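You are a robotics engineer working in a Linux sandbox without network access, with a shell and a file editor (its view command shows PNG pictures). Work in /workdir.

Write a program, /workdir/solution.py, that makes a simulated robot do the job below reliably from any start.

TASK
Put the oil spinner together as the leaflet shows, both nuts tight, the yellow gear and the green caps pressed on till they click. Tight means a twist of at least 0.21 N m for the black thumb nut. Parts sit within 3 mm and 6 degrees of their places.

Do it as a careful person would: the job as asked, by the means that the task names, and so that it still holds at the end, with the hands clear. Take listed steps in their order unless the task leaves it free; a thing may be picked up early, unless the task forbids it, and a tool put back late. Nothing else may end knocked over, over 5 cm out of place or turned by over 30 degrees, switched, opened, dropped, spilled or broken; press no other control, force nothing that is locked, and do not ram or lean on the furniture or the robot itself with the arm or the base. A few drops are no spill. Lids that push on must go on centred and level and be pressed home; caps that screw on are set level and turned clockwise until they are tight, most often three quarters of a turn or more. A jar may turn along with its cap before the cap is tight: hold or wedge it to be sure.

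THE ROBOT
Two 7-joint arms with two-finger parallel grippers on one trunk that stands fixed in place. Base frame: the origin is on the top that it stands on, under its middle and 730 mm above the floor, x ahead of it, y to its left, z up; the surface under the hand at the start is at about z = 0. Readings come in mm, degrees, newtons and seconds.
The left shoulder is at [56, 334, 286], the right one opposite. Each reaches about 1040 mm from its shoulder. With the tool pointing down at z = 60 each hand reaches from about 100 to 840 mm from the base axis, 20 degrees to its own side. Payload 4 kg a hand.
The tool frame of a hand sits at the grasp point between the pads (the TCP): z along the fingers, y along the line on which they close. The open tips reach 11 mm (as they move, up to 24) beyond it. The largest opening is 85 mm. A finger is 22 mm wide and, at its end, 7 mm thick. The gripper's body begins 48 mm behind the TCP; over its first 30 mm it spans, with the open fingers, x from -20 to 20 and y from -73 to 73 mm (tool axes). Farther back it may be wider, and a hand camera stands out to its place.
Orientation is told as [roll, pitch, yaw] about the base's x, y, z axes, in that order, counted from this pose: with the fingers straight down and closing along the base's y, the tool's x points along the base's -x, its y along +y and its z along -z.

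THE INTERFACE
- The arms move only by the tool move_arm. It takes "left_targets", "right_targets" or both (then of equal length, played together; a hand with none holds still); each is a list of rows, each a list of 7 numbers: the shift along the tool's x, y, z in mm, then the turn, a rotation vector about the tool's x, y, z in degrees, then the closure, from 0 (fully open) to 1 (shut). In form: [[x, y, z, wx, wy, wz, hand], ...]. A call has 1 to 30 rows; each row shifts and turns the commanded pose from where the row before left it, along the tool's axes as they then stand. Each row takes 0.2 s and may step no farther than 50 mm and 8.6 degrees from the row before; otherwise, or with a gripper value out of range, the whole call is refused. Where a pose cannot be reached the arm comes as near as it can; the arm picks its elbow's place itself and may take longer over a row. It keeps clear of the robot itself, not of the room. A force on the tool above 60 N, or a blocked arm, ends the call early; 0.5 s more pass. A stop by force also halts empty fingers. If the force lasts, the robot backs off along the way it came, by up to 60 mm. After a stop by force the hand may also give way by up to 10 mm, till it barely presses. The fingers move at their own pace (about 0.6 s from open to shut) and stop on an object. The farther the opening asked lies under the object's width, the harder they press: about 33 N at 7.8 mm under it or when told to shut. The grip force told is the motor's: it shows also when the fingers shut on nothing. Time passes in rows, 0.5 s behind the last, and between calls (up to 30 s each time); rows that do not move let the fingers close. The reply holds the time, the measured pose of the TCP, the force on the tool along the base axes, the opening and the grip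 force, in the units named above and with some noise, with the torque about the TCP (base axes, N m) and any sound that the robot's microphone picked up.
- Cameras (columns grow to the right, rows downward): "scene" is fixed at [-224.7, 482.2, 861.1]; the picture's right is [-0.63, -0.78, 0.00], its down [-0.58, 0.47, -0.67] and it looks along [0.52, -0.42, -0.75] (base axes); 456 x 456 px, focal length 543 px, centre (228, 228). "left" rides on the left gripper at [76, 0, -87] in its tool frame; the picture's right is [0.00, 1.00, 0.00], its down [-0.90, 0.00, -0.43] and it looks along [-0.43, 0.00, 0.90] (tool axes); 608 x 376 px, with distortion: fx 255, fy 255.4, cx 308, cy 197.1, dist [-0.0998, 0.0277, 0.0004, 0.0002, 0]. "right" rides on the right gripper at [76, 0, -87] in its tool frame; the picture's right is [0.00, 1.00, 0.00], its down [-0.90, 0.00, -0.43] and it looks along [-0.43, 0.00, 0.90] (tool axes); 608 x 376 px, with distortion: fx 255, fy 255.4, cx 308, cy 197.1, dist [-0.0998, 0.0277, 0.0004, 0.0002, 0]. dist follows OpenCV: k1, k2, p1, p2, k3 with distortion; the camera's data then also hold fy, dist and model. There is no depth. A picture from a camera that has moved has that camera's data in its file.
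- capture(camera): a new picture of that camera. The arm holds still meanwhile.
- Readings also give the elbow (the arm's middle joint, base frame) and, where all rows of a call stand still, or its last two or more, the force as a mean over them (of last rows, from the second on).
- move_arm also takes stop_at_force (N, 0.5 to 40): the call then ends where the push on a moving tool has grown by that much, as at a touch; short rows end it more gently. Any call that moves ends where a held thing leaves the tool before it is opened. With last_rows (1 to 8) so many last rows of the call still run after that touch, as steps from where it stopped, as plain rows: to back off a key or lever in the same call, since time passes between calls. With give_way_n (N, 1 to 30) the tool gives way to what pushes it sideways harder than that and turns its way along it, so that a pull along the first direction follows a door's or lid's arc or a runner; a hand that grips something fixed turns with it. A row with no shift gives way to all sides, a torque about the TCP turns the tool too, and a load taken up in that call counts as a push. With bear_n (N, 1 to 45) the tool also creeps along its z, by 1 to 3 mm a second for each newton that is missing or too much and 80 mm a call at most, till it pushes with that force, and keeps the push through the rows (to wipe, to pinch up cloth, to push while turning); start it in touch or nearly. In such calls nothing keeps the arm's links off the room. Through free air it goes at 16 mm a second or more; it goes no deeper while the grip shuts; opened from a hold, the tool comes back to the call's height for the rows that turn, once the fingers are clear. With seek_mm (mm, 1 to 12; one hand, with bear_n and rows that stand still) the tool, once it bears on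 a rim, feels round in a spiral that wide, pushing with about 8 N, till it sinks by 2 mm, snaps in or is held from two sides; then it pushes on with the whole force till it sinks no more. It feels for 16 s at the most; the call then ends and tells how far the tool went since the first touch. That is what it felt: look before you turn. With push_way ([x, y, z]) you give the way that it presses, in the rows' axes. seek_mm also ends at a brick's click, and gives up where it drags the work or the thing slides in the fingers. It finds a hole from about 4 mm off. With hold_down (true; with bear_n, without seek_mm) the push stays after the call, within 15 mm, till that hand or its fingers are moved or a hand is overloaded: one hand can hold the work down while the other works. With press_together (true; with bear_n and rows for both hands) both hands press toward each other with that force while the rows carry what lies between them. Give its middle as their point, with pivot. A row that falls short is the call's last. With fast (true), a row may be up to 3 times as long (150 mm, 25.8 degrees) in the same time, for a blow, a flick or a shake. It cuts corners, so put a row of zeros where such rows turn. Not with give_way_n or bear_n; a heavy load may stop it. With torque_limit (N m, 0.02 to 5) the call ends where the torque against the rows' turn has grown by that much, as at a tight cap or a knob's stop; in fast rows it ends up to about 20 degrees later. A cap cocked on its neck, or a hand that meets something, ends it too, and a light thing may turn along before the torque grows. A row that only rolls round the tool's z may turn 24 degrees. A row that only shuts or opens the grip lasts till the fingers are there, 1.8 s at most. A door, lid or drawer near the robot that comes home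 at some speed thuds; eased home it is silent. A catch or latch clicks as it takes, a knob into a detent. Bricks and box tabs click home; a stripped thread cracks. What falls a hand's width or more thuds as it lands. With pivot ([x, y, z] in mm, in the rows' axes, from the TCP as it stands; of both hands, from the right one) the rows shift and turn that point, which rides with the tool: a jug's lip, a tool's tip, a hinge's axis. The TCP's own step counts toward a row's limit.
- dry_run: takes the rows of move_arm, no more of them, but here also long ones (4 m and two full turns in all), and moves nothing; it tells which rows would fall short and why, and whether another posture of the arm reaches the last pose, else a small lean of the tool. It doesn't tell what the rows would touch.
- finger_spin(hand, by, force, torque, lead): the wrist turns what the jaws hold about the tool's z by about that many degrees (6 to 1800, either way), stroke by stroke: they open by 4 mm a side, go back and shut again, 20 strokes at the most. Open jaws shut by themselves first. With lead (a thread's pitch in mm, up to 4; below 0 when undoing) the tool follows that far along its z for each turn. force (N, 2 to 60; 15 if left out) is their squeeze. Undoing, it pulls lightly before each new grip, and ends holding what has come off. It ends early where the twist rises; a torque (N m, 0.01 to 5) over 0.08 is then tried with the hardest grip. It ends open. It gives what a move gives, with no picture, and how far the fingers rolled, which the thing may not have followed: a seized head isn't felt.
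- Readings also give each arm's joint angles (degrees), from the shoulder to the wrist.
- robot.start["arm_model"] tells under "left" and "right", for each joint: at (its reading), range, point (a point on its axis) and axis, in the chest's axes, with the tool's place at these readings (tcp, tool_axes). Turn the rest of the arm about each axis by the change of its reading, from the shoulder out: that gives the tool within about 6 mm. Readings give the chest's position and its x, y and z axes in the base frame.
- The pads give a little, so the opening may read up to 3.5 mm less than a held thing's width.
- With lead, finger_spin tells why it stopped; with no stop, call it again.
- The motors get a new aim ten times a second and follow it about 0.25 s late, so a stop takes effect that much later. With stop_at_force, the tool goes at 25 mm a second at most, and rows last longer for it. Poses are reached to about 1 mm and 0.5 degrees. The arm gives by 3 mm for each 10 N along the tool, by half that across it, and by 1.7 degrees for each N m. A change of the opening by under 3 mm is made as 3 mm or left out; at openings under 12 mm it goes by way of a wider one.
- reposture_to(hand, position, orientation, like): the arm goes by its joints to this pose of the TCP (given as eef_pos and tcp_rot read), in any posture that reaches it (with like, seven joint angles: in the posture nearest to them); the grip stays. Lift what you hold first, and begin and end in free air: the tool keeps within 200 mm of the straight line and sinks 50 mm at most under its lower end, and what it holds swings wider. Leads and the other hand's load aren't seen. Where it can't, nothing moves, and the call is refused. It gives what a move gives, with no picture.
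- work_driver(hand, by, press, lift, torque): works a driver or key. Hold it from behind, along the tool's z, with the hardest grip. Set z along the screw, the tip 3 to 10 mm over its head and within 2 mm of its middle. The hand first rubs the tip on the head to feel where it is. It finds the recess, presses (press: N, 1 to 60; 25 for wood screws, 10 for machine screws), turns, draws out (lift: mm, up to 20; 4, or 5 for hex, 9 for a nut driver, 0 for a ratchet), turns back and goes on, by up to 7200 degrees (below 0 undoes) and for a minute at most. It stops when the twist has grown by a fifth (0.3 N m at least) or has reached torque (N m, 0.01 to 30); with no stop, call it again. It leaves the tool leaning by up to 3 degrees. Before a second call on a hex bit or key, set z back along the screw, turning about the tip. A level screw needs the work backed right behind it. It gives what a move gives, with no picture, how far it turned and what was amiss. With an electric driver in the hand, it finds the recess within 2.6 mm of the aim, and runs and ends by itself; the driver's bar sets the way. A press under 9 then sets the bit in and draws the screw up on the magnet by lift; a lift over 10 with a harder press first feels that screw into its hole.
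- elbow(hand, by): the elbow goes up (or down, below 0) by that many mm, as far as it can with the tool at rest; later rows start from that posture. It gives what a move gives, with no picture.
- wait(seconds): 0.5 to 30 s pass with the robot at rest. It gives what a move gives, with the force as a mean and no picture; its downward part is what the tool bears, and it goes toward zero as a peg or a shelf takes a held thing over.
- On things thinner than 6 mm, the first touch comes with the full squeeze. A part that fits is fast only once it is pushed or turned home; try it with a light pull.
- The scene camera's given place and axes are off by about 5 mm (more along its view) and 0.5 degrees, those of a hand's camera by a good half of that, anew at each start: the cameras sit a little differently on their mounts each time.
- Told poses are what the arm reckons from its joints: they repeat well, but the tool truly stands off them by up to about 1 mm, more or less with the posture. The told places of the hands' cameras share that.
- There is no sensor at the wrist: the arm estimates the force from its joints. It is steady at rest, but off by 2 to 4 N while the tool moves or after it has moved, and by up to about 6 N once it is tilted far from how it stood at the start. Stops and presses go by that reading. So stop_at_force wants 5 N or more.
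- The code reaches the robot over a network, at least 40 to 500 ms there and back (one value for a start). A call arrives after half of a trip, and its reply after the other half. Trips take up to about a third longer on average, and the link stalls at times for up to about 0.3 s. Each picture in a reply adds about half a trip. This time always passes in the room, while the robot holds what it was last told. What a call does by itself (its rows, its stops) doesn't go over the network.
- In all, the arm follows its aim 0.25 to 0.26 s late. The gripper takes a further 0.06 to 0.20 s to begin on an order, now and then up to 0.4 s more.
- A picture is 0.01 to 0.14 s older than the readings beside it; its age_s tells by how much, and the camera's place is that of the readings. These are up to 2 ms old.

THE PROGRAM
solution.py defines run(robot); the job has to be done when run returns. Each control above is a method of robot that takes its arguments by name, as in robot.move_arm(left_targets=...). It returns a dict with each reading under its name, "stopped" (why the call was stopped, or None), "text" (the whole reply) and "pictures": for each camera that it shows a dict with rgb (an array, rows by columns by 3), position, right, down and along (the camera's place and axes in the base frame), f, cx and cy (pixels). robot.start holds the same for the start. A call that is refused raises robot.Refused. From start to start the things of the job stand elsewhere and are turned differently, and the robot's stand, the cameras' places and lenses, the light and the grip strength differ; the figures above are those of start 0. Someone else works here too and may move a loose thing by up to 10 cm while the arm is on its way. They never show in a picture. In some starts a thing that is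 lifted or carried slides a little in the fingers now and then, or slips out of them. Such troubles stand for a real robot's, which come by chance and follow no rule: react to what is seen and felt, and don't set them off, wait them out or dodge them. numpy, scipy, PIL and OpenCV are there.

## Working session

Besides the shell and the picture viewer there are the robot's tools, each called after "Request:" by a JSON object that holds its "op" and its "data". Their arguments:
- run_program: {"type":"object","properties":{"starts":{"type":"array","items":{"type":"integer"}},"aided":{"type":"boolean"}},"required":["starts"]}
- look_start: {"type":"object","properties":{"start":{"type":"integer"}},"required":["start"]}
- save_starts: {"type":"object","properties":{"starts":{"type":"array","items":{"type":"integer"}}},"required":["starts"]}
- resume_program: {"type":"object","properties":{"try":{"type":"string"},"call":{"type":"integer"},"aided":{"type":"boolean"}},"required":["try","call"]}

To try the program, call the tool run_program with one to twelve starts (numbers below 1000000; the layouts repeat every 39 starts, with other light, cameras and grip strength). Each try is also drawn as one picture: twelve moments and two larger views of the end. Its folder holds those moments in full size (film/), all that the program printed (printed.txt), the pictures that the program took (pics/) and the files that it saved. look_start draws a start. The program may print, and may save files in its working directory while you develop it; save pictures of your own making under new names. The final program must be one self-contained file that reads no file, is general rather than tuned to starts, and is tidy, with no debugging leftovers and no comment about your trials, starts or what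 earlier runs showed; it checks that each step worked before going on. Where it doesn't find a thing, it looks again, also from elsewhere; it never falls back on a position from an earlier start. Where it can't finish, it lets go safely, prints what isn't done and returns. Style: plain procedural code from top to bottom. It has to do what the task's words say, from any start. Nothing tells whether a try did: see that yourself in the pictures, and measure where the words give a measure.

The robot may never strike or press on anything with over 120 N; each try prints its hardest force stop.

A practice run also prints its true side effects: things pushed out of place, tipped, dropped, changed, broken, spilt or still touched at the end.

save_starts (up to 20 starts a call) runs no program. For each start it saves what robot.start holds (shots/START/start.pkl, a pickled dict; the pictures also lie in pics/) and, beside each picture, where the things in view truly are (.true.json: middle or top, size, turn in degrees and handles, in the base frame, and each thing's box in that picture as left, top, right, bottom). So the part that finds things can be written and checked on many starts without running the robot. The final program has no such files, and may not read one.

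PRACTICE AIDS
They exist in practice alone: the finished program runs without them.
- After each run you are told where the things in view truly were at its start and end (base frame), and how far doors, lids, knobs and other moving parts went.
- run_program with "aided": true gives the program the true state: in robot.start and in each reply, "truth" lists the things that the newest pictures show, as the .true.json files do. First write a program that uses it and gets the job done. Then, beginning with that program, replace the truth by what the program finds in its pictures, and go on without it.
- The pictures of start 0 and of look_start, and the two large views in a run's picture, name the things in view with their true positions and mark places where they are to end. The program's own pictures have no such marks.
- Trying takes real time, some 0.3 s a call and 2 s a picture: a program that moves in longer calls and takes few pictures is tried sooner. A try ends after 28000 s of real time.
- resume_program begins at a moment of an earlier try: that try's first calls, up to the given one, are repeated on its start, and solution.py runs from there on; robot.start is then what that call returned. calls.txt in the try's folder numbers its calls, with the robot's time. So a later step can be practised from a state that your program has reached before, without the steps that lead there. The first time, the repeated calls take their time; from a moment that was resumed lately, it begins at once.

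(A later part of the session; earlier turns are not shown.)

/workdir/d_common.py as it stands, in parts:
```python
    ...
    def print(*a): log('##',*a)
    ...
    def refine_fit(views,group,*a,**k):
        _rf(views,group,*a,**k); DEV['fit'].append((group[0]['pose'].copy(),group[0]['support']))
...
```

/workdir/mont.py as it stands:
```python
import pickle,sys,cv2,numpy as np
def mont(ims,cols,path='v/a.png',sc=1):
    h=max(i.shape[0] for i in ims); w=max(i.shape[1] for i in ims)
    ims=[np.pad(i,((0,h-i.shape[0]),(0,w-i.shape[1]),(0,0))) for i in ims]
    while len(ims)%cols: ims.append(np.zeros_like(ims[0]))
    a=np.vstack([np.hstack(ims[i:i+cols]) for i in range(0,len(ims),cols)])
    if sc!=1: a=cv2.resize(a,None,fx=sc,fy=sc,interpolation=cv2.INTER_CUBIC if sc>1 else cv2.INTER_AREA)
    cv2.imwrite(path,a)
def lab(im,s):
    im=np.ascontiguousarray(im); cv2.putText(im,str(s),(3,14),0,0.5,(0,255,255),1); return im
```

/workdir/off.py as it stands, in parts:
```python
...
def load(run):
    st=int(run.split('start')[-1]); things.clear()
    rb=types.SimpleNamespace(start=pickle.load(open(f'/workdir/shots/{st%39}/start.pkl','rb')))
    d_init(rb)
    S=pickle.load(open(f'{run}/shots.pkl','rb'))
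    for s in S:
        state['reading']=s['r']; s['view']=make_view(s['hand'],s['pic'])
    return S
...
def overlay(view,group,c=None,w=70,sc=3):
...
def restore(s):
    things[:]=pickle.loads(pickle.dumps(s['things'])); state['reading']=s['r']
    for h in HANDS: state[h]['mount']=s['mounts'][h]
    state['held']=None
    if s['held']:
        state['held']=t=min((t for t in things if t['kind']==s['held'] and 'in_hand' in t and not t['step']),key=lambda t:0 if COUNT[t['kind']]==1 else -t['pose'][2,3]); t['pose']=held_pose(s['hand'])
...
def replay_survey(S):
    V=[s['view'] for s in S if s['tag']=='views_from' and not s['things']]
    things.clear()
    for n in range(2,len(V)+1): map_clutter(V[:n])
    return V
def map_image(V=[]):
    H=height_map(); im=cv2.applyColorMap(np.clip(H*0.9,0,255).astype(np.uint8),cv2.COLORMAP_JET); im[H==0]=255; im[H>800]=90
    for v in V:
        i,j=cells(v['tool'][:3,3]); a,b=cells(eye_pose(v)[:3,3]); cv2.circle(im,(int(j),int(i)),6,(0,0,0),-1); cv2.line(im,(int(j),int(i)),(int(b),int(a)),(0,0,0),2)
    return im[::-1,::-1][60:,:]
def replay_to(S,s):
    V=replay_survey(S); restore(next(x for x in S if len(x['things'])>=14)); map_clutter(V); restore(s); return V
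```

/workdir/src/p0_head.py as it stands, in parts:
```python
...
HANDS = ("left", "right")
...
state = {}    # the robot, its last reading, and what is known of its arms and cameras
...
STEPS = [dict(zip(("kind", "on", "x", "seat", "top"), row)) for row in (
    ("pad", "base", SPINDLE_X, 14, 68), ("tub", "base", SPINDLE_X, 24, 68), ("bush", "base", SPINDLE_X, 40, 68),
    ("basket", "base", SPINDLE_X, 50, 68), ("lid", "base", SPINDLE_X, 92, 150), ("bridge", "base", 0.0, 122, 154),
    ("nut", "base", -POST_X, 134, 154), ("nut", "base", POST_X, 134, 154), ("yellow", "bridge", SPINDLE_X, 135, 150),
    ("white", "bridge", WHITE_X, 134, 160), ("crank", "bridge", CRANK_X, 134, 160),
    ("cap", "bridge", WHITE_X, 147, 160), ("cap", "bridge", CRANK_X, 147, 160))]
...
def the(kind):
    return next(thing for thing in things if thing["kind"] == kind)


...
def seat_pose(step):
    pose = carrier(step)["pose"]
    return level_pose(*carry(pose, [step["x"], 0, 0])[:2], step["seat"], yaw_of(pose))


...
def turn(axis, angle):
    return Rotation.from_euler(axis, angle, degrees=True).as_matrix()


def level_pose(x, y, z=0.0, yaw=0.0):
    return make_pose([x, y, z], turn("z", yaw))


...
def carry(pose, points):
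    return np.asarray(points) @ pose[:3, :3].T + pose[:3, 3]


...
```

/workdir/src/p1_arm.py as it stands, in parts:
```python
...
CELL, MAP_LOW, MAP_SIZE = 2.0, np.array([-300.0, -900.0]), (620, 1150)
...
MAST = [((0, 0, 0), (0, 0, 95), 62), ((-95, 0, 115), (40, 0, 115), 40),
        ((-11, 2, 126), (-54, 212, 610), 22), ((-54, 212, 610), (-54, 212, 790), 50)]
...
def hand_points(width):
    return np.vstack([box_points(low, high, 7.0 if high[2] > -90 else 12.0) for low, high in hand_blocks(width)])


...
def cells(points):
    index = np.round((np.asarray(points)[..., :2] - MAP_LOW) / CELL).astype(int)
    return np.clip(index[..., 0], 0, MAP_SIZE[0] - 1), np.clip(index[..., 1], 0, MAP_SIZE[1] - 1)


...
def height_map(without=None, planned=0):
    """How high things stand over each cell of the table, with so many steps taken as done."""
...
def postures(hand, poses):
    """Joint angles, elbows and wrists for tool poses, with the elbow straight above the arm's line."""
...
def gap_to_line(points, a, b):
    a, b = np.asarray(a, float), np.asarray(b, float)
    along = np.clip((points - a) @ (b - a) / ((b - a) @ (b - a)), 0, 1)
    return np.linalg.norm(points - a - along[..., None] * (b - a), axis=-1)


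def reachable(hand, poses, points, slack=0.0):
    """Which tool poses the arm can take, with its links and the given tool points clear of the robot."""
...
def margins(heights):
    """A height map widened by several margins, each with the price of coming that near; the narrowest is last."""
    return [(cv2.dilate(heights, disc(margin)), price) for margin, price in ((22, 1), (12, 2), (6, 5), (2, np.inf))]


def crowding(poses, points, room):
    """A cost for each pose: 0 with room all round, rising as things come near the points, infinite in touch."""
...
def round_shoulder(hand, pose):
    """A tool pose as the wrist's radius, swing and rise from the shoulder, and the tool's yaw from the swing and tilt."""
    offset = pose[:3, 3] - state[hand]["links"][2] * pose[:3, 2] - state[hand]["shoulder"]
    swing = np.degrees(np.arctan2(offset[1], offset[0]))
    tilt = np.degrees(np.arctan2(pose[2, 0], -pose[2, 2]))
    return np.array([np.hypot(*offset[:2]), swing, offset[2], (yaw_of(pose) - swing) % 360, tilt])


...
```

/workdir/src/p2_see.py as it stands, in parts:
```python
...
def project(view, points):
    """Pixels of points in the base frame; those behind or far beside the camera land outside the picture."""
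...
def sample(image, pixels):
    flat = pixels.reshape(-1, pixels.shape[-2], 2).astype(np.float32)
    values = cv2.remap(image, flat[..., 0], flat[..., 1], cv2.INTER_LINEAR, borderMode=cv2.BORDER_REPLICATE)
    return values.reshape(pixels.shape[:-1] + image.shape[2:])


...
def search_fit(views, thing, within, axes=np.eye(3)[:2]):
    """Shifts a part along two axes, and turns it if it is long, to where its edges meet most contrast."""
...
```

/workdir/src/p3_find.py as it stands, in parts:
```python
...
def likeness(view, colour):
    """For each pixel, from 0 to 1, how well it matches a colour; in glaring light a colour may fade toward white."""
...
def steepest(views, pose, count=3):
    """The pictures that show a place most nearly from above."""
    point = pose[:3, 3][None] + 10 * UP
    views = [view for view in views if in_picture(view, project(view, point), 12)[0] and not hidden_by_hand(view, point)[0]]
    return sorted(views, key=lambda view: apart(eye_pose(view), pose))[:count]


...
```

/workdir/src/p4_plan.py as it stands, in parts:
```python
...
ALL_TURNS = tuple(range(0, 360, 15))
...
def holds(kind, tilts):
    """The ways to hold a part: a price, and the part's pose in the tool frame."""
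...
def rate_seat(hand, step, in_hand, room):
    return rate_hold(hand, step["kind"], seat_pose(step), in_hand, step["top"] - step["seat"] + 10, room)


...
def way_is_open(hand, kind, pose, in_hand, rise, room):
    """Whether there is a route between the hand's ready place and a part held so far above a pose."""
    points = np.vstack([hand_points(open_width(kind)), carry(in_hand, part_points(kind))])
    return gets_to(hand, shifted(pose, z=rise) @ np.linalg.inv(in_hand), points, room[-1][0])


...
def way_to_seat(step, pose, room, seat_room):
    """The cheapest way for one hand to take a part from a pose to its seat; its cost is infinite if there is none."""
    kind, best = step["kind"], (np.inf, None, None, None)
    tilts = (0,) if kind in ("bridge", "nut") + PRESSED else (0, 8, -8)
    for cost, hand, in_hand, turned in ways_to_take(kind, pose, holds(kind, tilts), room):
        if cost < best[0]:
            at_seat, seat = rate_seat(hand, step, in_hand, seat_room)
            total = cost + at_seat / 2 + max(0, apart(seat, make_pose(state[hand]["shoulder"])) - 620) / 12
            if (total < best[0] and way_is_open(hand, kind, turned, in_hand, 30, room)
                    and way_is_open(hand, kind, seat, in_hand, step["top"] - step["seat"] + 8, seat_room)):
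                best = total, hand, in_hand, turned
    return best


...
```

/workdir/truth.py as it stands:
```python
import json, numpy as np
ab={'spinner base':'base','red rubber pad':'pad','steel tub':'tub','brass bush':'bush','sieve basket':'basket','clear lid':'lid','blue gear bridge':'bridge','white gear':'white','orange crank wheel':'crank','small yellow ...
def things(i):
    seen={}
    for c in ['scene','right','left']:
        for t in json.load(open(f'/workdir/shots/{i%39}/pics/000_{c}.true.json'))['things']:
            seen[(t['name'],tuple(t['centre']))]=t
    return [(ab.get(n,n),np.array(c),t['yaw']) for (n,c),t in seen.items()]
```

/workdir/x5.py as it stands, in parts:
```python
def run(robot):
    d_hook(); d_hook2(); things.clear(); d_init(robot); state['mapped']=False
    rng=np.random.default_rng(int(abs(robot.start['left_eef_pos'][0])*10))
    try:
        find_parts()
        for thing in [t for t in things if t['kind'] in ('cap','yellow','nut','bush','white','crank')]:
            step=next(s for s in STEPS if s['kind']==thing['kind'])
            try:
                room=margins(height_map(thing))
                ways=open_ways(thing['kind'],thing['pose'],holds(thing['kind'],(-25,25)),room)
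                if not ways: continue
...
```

```bash
cd /workdir; sed -n 38,45p runs/026_start6/log.txt | cut -c1-220; sed -n 58,63p runs/026_start6/log.txt| cut -c1-220;  sed -n 168,175p runs/026_start6/log.txt| cut -c1-220; tail -42 runs/026_start39/log.txt | cut -c1-200
```

```text
174 t315 lower/slide_on r [289.7, -77.2, 107.9] F [0.7, -0.5, -0.9] op 3.6 29.6 z=31.2 
175 t317 lower/slide_on r [289.9, -77.8, 100.6] F [-0.1, -1.0, -1.2] op 3.6 29.5 z=23.9 ['stopped in row 8 (right hand): FORCE']
176 t318 set_fingers/let_go r [290.0, -77.7, 100.7] F [1.0, -1.2, 0.9] op 16.0 0.1 z=24.0 
   INSPECT right [([216.1, -23.3], 176.27, np.float64(0.63))]
   HOME tub True 24.0 [(np.float64(0.75), [1.0, -0.1, 0.1]), (np.float64(0.64), [0.7, -0.1, 1.3]), (np.float64(0.51), [0.1, 0.8, 4.6])] col 0.98 [([246.0, -25.0], 24.0, -33.0, 0)]
== STEP bush
TAKE bush right cost 4.3 tilt 0
## brass bush: the brass bush is not where it was
LOCATE bush 0.78 [223.0, -122.0, -0.0] 0 [([223.0, -123.0], 0.0, -82.0, 0)] [0.17, 0.06]
## LIES bush 3 lean 0 sup 0.73 ev 63 col 1.00 [223.0, -123.0, -0.0] [([223.0, -123.0], 0.0, -82.0, 0)]
== STEP bush
   INSPECT right [([216.3, -23.3], 176.27, np.float64(0.65))]
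TAKE bush right cost 5.6 tilt 0
## brass bush: the brass bush is not where it was
LOCATE nut 0.84 [241.0, 226.0, 0.0] 0 [([243.0, 228.0], 0.0, -22.0, 180)] [0.13, 0.07]
## LIES nut 3 lean 180 sup 0.59 ev 57 col 0.85 [243.0, 228.0, 17.0] [([243.0, 228.0], 0.0, -22.0, 180)]
== STEP nut
TAKE nut right cost 6.3 tilt 140
706 t1326 lower/take r [256.6, 221.7, 31.0] F [2.3, -0.8, 0.6] op 44.1 0.1  
711 t1332 set_fingers/take r [257.4, 222.1, 30.8] F [1.7, 0.3, -1.4] op 21.2 10.3  ['stopped in row 1 (right hand): the held thing left the tool; the commanded pose is now the measured one']
712 t1333 set_fingers/let_go r [257.4, 222.1, 30.7] F [1.8, 0.6, -2.5] op 42.4 0.1 z=16.9 
## thumb nut: the thumb nut is not where it was
LOCATE crank 0.34 [155.0, -36.0, -0.0] -29 [([155.0, -35.0], 0.0, -29.0, 0)] [0.12, 0.06]
## LIES crank 3 lean 0 sup 0.76 ev 139 col 0.77 [155.0, -36.0, -0.0] [([155.0, -35.0], 0.0, -29.0, 0)]
== STEP crank
   INSPECT right [([312.0, 23.7], -88.65, np.float64(0.7)), ([312.4, 22.6], -88.5, np.float64(0.75))]
TAKE crank right cost 3.7 tilt 0
1000 t1915 lower/take r [155.1, -36.9, 23.2] F [-1.2, -1.3, 2.7] op 76.1 0.1  
1005 t1919 set_fingers/take r [154.7, -37.3, 20.3] F [0.6, -0.2, 2.4] op 62.4 34.1  
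     true-believed crank [1.4 0.4 0.3] tilt 0
     seen-believed [(np.float64(0.65), [0.6, -0.1, -0.5]), (np.float64(0.64), [-0.2, -0.1, 0.4]), (np.float64(0.33), [1.6, -0.2, 8.9])] used [0. 0. 0.] col 0.98
     true-believed crank [ 1.9  0.3 -0. ] tilt 1
     seen-believed [(np.float64(0.65), [0.8, -0.2, -0.5]), (np.float64(0.63), [0.1, -0.2, 0.2]), (np.float64(0.38), [1.6, -0.3, 9.4])] used [0. 0. 0.] col 0.64
1014 t1935 lower/slide_on r [313.2, -28.7, 154.7] F [1.0, -2.0, 3.8] op 62.4 34.9 z=134.4 ['stopped in row 24 (right hand): FORCE']
1015 t1936 set_fingers/let_go r [313.2, -28.7, 154.7] F [1.1, -1.6, 3.5] op 74.4 0.1 z=134.4 
   INSPECT right [([312.1, 23.3], -88.65, np.float64(0.67)), ([312.4, 22.6], -88.53, np.float64(0.73))]
   HOME crank True 134.0 [(np.float64(0.68), [0.6, 0.5, 0.2]), (np.float64(0.67), [0.3, 0.5, 0.3]), (np.float64(0.41), [0.2, 0.5, 8.5])] col 0.75 [([315.0, -27.0], 134.0, -89.0, 0)]
== STEP cap
TAKE cap right cost 3.3 tilt 0
1030 t1958 lower/take r [498.1, -91.4, 32.5] F [0.6, -1.3, 2.1] op 30.0 0.1  
1033 t1961 set_fingers/take r [498.0, -91.9, 29.0] F [0.0, -0.5, 1.0] op 16.1 36.8  
     true-believed cap [-0.5 -0.3 -0.3] tilt 0
     seen-believed [(np.float64(0.8), [-0.2, -0.1, -0.2]), (np.float64(0.8), [-0.9, -0.1, 0.9]), (np.float64(0.32), [0.6, 0.0, 9.3])] used [0. 0. 0.] col 1.00
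     true-believed cap [ 1.4  1.  -0. ] tilt 0
     seen-believed [(np.float64(0.81), [-0.4, 0.3, -0.1]), (np.float64(0.8), [-1.2, 0.2, 1.1]), (np.float64(0.35), [0.6, 0.1, 9.1])] used [0. 0. 0.] col 1.00
1043 t1976 lower/slide_on r [312.4, 21.1, 176.3] F [-0.1, -0.5, 2.2] op 16.1 37.5 z=147.3 ['stopped in row 17 (right hand): FORCE']
1044 t1980 lower/put_on r [312.4, 21.1, 173.4] F [-5.8, -6.4, 27.9] op 16.1 37.3 z=144.4 ['heard: snap']
1045 t1981 set_fingers/let_go r [312.4, 21.1, 173.1] F [-0.5, -1.2, 2.5] op 27.6 0.0 z=144.1 
   INSPECT right [([312.2, 23.0], -88.63, np.float64(0.67)), ([312.6, 22.1], -88.48, np.float64(0.74))]
   HOME cap True 147.0 [(np.float64(0.76), [-0.0, 0.5, -0.1]), (np.float64(0.76), [-0.0, 0.5, 0.0]), (np.float64(0.35), [0.3, 0.6, 11.3])] col 0.57 [([313.0, 22.0], 146.0, -7.0, 0)]
== STEP cap
TAKE cap right cost 3.0 tilt 0
1066 t2010 lower/take r [217.5, 116.3, 32.5] F [0.5, -1.3, 2.1] op 30.5 0.0  
1071 t2014 set_fingers/take r [217.7, 116.2, 29.2] F [0.0, -0.9, 1.3] op 15.6 30.6  
     true-believed cap [ 0.5  1.5 -0.2] tilt 0
     seen-believed [(np.float64(0.73), [-0.2, -0.1, 0.4]), (np.float64(0.75), [-1.1, -0.1, 2.1]), (np.float64(0.2), [0.0, -0.0, 8.1])] used [0. 0. 0.] col 1.00
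     true-believed cap [ 1.4  0.2 -0.1] tilt 0
     seen-believed [(np.float64(0.77), [-0.2, -0.2, -0.1]), (np.float64(0.76), [-1.0, -0.2, 1.1]), (np.float64(0.29), [0.0, -0.0, 7.8])] used [0. 0. 0.] col 1.00
1081 t2032 lower/slide_on r [314.1, -28.3, 176.9] F [-0.2, -1.5, 2.8] op 15.6 30.7 z=147.7 ['stopped in row 17 (right hand): FORCE']
1082 t2035 lower/put_on r [314.0, -27.8, 172.5] F [-4.2, -3.9, 25.5] op 15.6 30.2 z=143.3 ['heard: snap']
1083 t2037 set_fingers/let_go r [314.0, -27.8, 172.5] F [0.2, -0.7, 1.5] op 28.3 0.1 z=143.3 
   INSPECT right [([312.2, 23.2], -88.63, np.float64(0.69)), ([312.4, 22.2], -88.56, np.float64(0.75))]
   HOME cap True 147.0 [(np.float64(0.74), [0.2, 0.1, -0.0]), (np.float64(0.74), [0.2, 0.1, 0.1]), (np.float64(0.33), [-1.3, 0.2, 12.5])] col 0.45 [([314.0, -28.0], 146.0, -81.0, 0)]
## The oil spinner is together.
```

View /workdir/runs/026_start39/film.png

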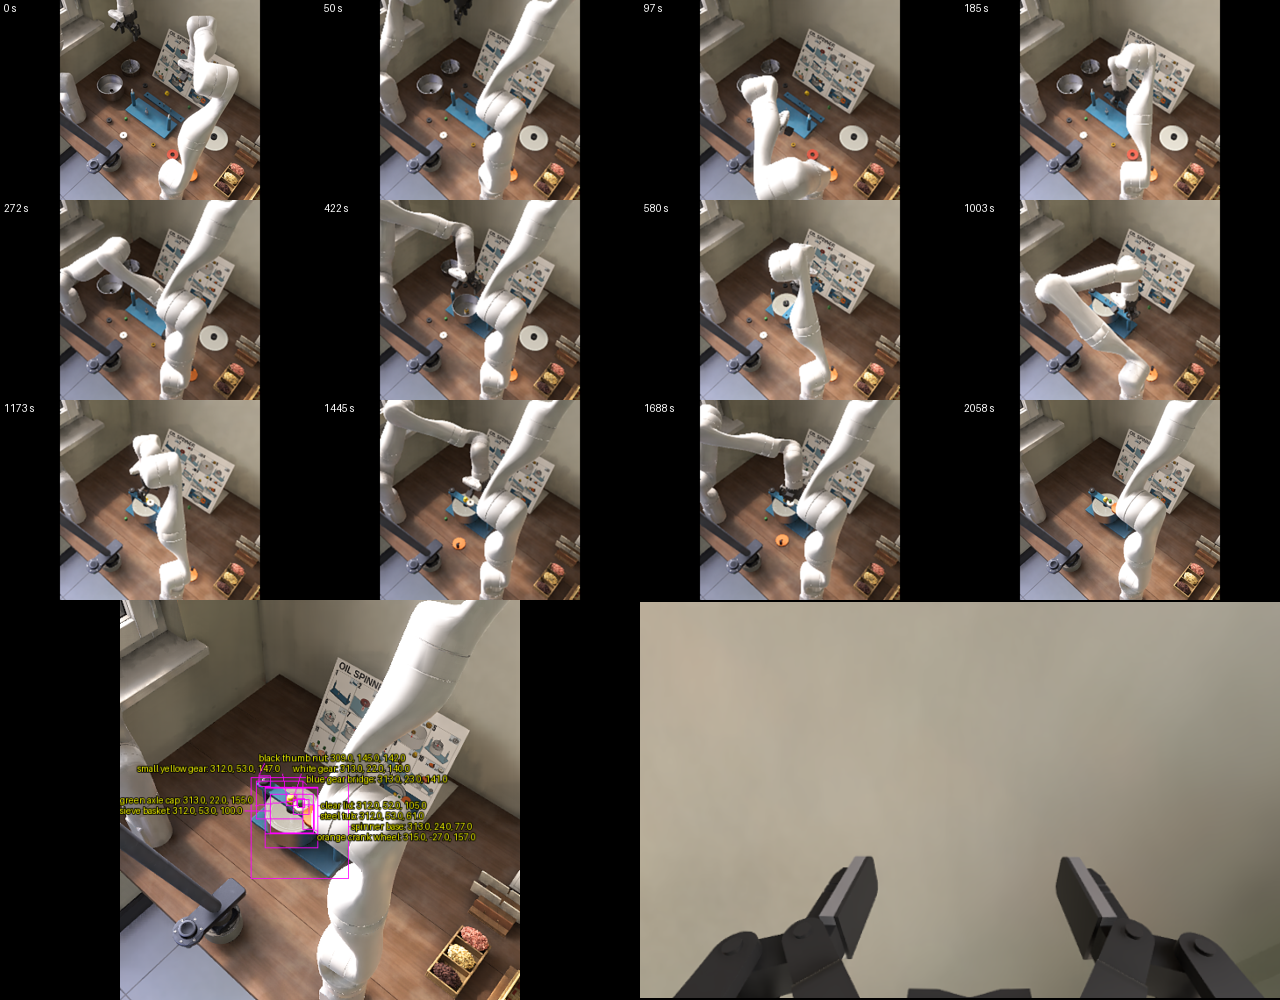

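```bash
cd /workdir; cat > t8.py <<'EOF'
exec(open('off.py').read())
ims=[]
S=load('runs/026_start6')
for s in [s for s in S if s['tag']=='take' and not s['held'] and np.hypot(*(np.array(s['r'][s['hand']+'_eef_pos'][:2])-[224,-124]))<30][:4]:
    restore(s); t=the('bush'); v=s['view']; search_fit([v],t,6); refine_fit([v],[t]); ims.append(lab(overlay(v,[t],w=50,sc=3),'%.2f'%t['support']))
for s in [s for s in S if s['held']=='nut'][-8:-2:2]:
    restore(s); ims.append(overlay(s['view'],[state['held']],w=75,sc=2))
S=load('runs/026_start39')
for s in [s for s in S if s['held']=='crank'][2:4]:
    replay_to(S,s); v=s['view']; ims.append(overlay(v,[],c=np.array([308,220]),w=150,sc=1)); likeness(v,'orange')
    P=carry(state['held']['pose'],[turn('z',a)@[22,0,6] for a in range(0,360,40)]); print(sample(v['rgb'],project(v,P)[None]).round()[0].tolist(),sample(v['tints'],project(v,P)[None])[0].mean(0))
mont(ims,5)
EOF
python3 t8.py
```

```text
[[61.0, 38.0, 32.0], [254.0, 227.0, 159.0], [254.0, 237.0, 168.0], [255.0, 246.0, 181.0], [255.0, 255.0, 205.0], [248.0, 243.0, 215.0], [252.0, 252.0, 239.0], [255.0, 230.0, 180.0], [255.0, 228.0, 166.0]] [ 0.25 -0.21  0.03]
[[64.0, 41.0, 32.0], [255.0, 232.0, 174.0], [255.0, 233.0, 182.0], [255.0, 253.0, 219.0], [255.0, 254.0, 253.0], [253.0, 244.0, 240.0], [250.0, 253.0, 252.0], [251.0, 252.0, 237.0], [255.0, 255.0, 216.0]] [ 0.5  -0.23 -0.06]
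```

View /workdir/v/a.png

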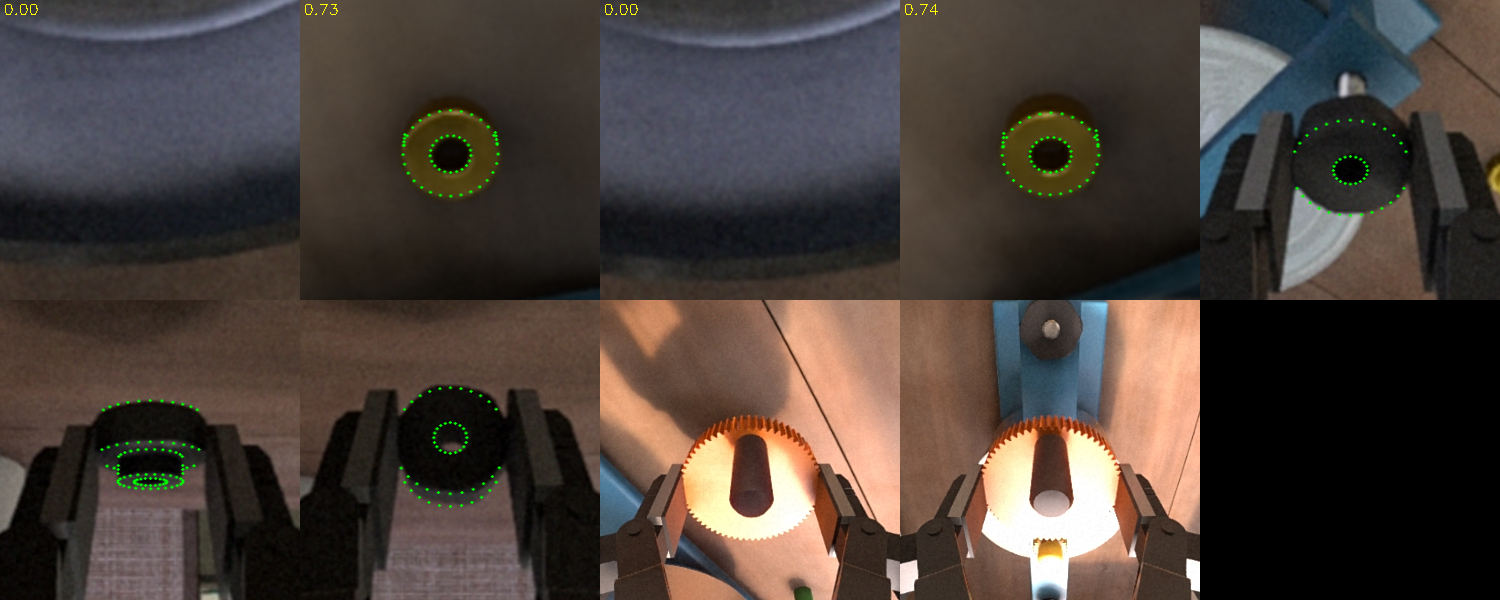

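```bash
cd /workdir; cat > t9.py <<'EOF'
exec(open('off.py').read())
ims=[]
def crop(im,c,w=260):
    i,j=cells(np.array(c,float)); H=MAP_SIZE; i=H[0]-1-i-60; j=H[1]-1-j; w//=2
    return cv2.resize(im[max(i-w,0):i+w,j-w:j+w],None,fx=2,fy=2,interpolation=cv2.INTER_NEAREST)
for run,c in (('026_start7',(200,150)),('026_start10',(330,130)),('026_start13',(200,0))):
    S=load('runs/'+run); replay_to(S,S[-1]); state['held']=None
    ims.append(crop(np.ascontiguousarray(map_image()),c))
    if run.endswith('7'):
        step=STEPS[7]; t=[t for t in things if t['kind']=='nut' and not t['step']][0]; room=margins(height_map(t,7)); ih=next(holds('nut',(0,)))[1]
        for h in HANDS:
            P=np.array([seat_pose(step)@level_pose(0,0,0,a) for a in ALL_TURNS]); T=P@np.linalg.inv(ih)
            print(h,reachable(h,T,hand_points(44)).astype(int),crowding(T,hand_points(44),room)); print(postures(h,T)[0][0].round(), rate_seat(h,step,ih,room)[0])
            c,p=rate_seat(h,step,ih,room); print(way_is_open(h,'nut',p,ih,28,room))
    if run.endswith('13'):
        t=the('pad'); room=margins(height_map(t))
        for h in HANDS:
          for pr,ih in holds('pad',(0,20,-20,40,-40)):
            P=np.array([t['pose']@level_pose(0,0,0,a) for a in ALL_TURNS]); T=P@np.linalg.inv(ih)
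            print(h,pr,''.join(map(str,reachable(h,T,hand_points(70)).astype(int))),''.join(str(int(min(x,9))) for x in crowding(T,hand_points(70),room)))
    if run.endswith('10'):
        t=the('bridge'); room=margins(height_map(t)); print(t['pose'][:3,3],the('base')['pose'][:3,3])
        for pr,ih in holds('bridge',(0,)):
            T=(t['pose']@np.linalg.inv(ih)); P=hand_points(46); Q=carry(T,P); d=Q[:,2]-room[-1][0][cells(Q)]; j=d.argmin(); print(pr,d[j].round(1),Q[j].round(),P[j].round())
mont(ims,3)
EOF
python3 t9.py; sed -n 1,20p runs/026_start10/log.txt | cut -c1-150 | grep -v LOCATE
```

```text
left [0 0 0 0 0 0 0 0 0 0 0 0 0 0 0 0 0 0 0 0 0 0 0 0] [1. 1. 1. 1. 1. 1. 1. 1. 1. 1. 1. 1. 1. 1. 1. 1. 1. 1. 1. 1. 1. 1. 1. 1.]
[ 86.  -5.  -0. 143.   0.  42. -97.] inf
True
right [1 1 1 1 1 1 1 1 1 1 1 0 0 0 0 0 0 0 0 1 1 1 1 1] [1. 1. 1. 1. 1. 1. 1. 1. 1. 1. 1. 1. 1. 1. 1. 1. 1. 1. 1. 1. 1. 1. 1. 1.]
[ 89.  32.   0.  91.   0.  57. -78.] 1.0144219828783247
True
[365.05 117.54   0.  ] [277.74 139.78  -0.  ]
0.0 -98.5 [334. 123.   3.] [  6. -30.  22.]
1.2246467991473532e-16 -98.5 [338. 128.   3.] [-11.  27.  22.]
5.0 -98.5 [334. 136.   3.] [-11. -30.  22.]
5.0 -98.5 [341. 158.   3.] [-11.  23.  22.]
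5.0 -59.5 [309. 106.  42.] [ 19. -56. -17.]
5.0 -59.5 [316. 106.  42.] [-19.  49. -17.]
10.0 -98.5 [334. 166.   3.] [-11. -30.  22.]
10.0 -98.5 [341. 188.   3.] [-11.  23.  22.]
10.0 -4.6 [329.  46.   9.] [-11. -37.  16.]
10.0 -4.6 [329.  68.   9.] [-11.  37.  16.]
14.166666666666666 -98.5 [333. 191.   3.] [-11. -30.  22.]
14.166666666666666 -98.5 [341. 208.   3.] [-6. 23. 22.]
14.166666666666666 -4.6 [330.  21.   9.] [-11. -37.  16.]
14.166666666666666 -4.6 [329.  43.   9.] [-11.  37.  16.]
left 0.0 000000000000000000000000 000039898311991039898310
left 8.0 000000000000000000000000 998139833100000013898318
left 8.0 000000000000000000000000 000013898339999139833100
left 16.0 100000000000000000000011 999999831000000001399999
left 16.0 000000001111100000000000 810001999999999999831899
right 0.0 000000000000000000000000 000039898311991039898310
right 8.0 000000000000000000000000 998139833100000013898318
right 8.0 000000000000000000000000 000013898339999139833100
right 16.0 000000000000000000000000 999999831000000001399999
right 16.0 000000000000110000000000 810001999999999999831899
TAKE bridge right cost 1.2 tilt 0
## red pad: the gear bridge is not where it was
## LIES bridge 3 lean 0 sup 0.40 ev -23 col 0.98 [365.0, 118.0, 0.0] [([364.0, 118.0], 0.0, -89.0, 0)]
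== STEP pad
   INSPECT left [([277.5, 139.8], -91.79, np.float64(0.63))]
```

View /workdir/v/a.png

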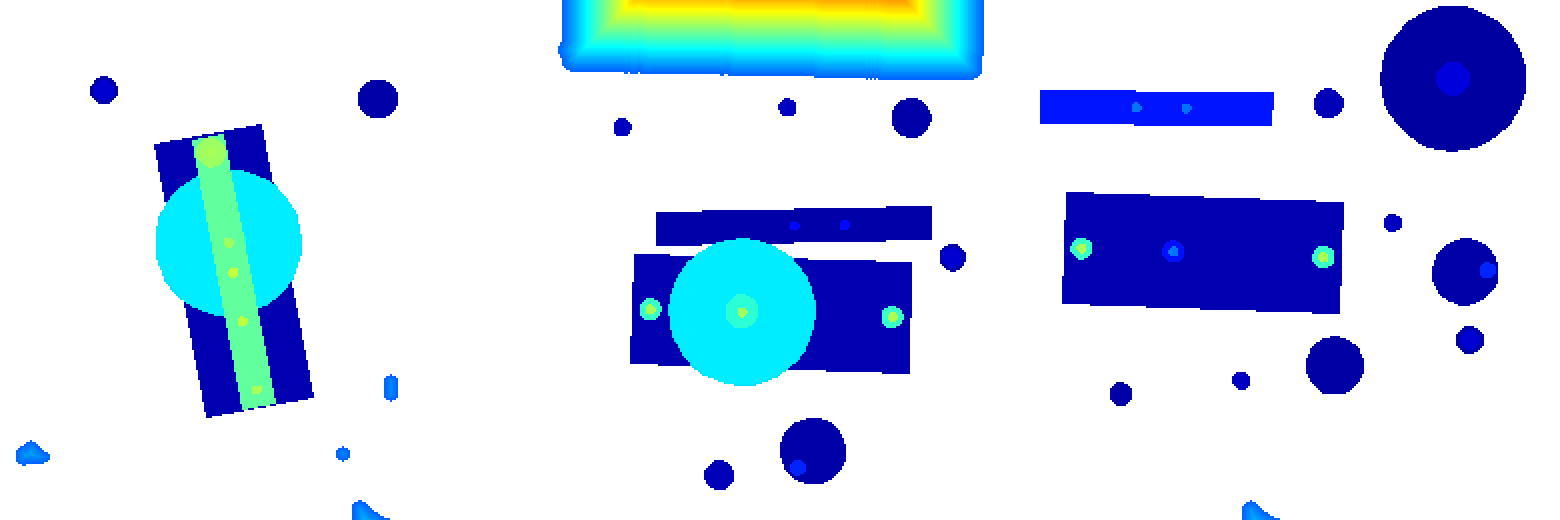

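```bash
cd /workdir; cat > t9.py <<'EOF'
exec(open('off.py').read())
S=load('runs/026_start13'); replay_to(S,S[-1]); state['held']=None
t=the('pad'); room=margins(height_map(t)); print(t['pose'][:3,3])
res=[]
for h in HANDS:
  for pr,ih in holds('pad',range(-50,61,5)):
    for a in range(0,360,5):
        T=(t['pose']@level_pose(0,0,0,a)@np.linalg.inv(ih))[None]; P=hand_points(64)
        c=crowding(T,P,room)[0]
        if not np.isfinite(c): continue
        j,e,w=postures(h,T); j=j[0]; Q=carry(T[0],P)
        g=[gap_to_line(Q,a_,b).min()-r for a_,b,r in MAST]
        sh=state[h]['shoulder']; s=np.linspace(0,1,9)[:,None]; L=np.vstack([sh+s*(e[0]-sh),e[0]+s*(w[0]-e[0]),w[0]+.45*s*(T[0,:3,3]-w[0])])
        gl=min(gap_to_line(L,a_,b).min()-r-46 for a_,b,r in MAST)
        if j[3]<144 and abs(j[5])<112 and abs(j[4])<80 and abs(j[6])<170: res.append((min(min(g),gl),h,round(round_shoulder(h,T[0])[4]),a,c,np.round(g),round(gl),j.round()))
for r in sorted(res,key=lambda r:-r[0])[:14]: print(r)
v=[s['view'] for s in S if s['tag']=='views_from']
v=steepest(v,t['pose'],2)
ims=[]
for x in v:
    im=x['rgb'][...,::-1].astype(np.uint8).copy()
    for z,r in((0,62),(0,50),(95,50)):
        for p in project(x,np.array([[r*np.cos(a),r*np.sin(a),z] for a in np.linspace(0,6.28,60)])): cv2.circle(im,tuple(int(k) for k in p),1,(0,255,0) if r==62 else (0,255,255),-1)
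    ims.append(im)
mont(ims,2)
EOF
python3 t9.py
```

```text
[ 95.12 -33.92  -0.  ]
(np.float64(34.06671656116103), 'left', -40, 155, np.float64(8.0), array([ 34.,  46., 111., 500.]), 105, array([ 63.,  55.,   0.,  94., -26.,  67., -21.]))
(np.float64(34.06671656116103), 'right', -40, 155, np.float64(8.0), array([ 34.,  46., 111., 500.]), 105, array([ 42.,  46.,   0., 133., -67.,  40.,  -0.]))
(np.float64(33.366662339672516), 'left', -35, 155, np.float64(8.0), array([ 33.,  36., 101., 483.]), 94, array([ 65.,  51.,   0.,  98., -25.,  61., -22.]))
(np.float64(33.366662339672516), 'right', -35, 155, np.float64(8.0), array([ 33.,  36., 101., 483.]), 94, array([ 46.,  43.,   0., 135., -69.,  36.,  -3.]))
(np.float64(30.494779500943153), 'left', -35, 150, np.float64(8.0), array([ 30.,  37., 100., 487.]), 95, array([ 67.,  52.,   0.,  96., -22.,  63., -21.]))
(np.float64(30.494779500943153), 'right', -35, 150, np.float64(8.0), array([ 30.,  37., 100., 487.]), 95, array([ 45.,  43.,   0., 138., -77.,  35.,   2.]))
(np.float64(26.688407363108666), 'left', -30, 150, np.float64(3.0), array([ 30.,  27.,  90., 470.]), 84, array([ 68.,  49.,   0., 100., -22.,  57., -22.]))
(np.float64(26.688407363108666), 'right', -30, 150, np.float64(3.0), array([ 30.,  27.,  90., 470.]), 84, array([ 50.,  40.,   0., 139., -78.,  30.,  -2.]))
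(np.float64(26.63664586655598), 'left', -30, 145, np.float64(8.0), array([ 27.,  27.,  88., 474.]), 84, array([ 70.,  50.,   0.,  98., -19.,  59., -21.]))
(np.float64(26.265916254032902), 'left', -30, 155, np.float64(8.0), array([ 33.,  26.,  91., 467.]), 84, array([ 67.,  48.,   0., 102., -24.,  56., -24.]))
(np.float64(26.265916254032902), 'right', -30, 155, np.float64(8.0), array([ 33.,  26.,  91., 467.]), 84, array([ 51.,  40.,   0., 136., -70.,  31.,  -7.]))
(np.float64(24.79232193455286), 'left', -35, 140, np.float64(8.0), array([ 25.,  36.,  96., 494.]), 94, array([ 70.,  54.,   0.,  92., -18.,  67., -18.]))
(np.float64(24.132010137593127), 'left', -30, 140, np.float64(3.0), array([ 24.,  26.,  86., 477.]), 83, array([ 71.,  50.,   0.,  96., -17.,  61., -19.]))
(np.float64(22.896198527938367), 'left', 40, 335, np.float64(8.0), array([ 34.,  23.,  82., 468.]), 105, array([ 63.,  55.,   0.,  94., -26.,  67., 159.]))
```

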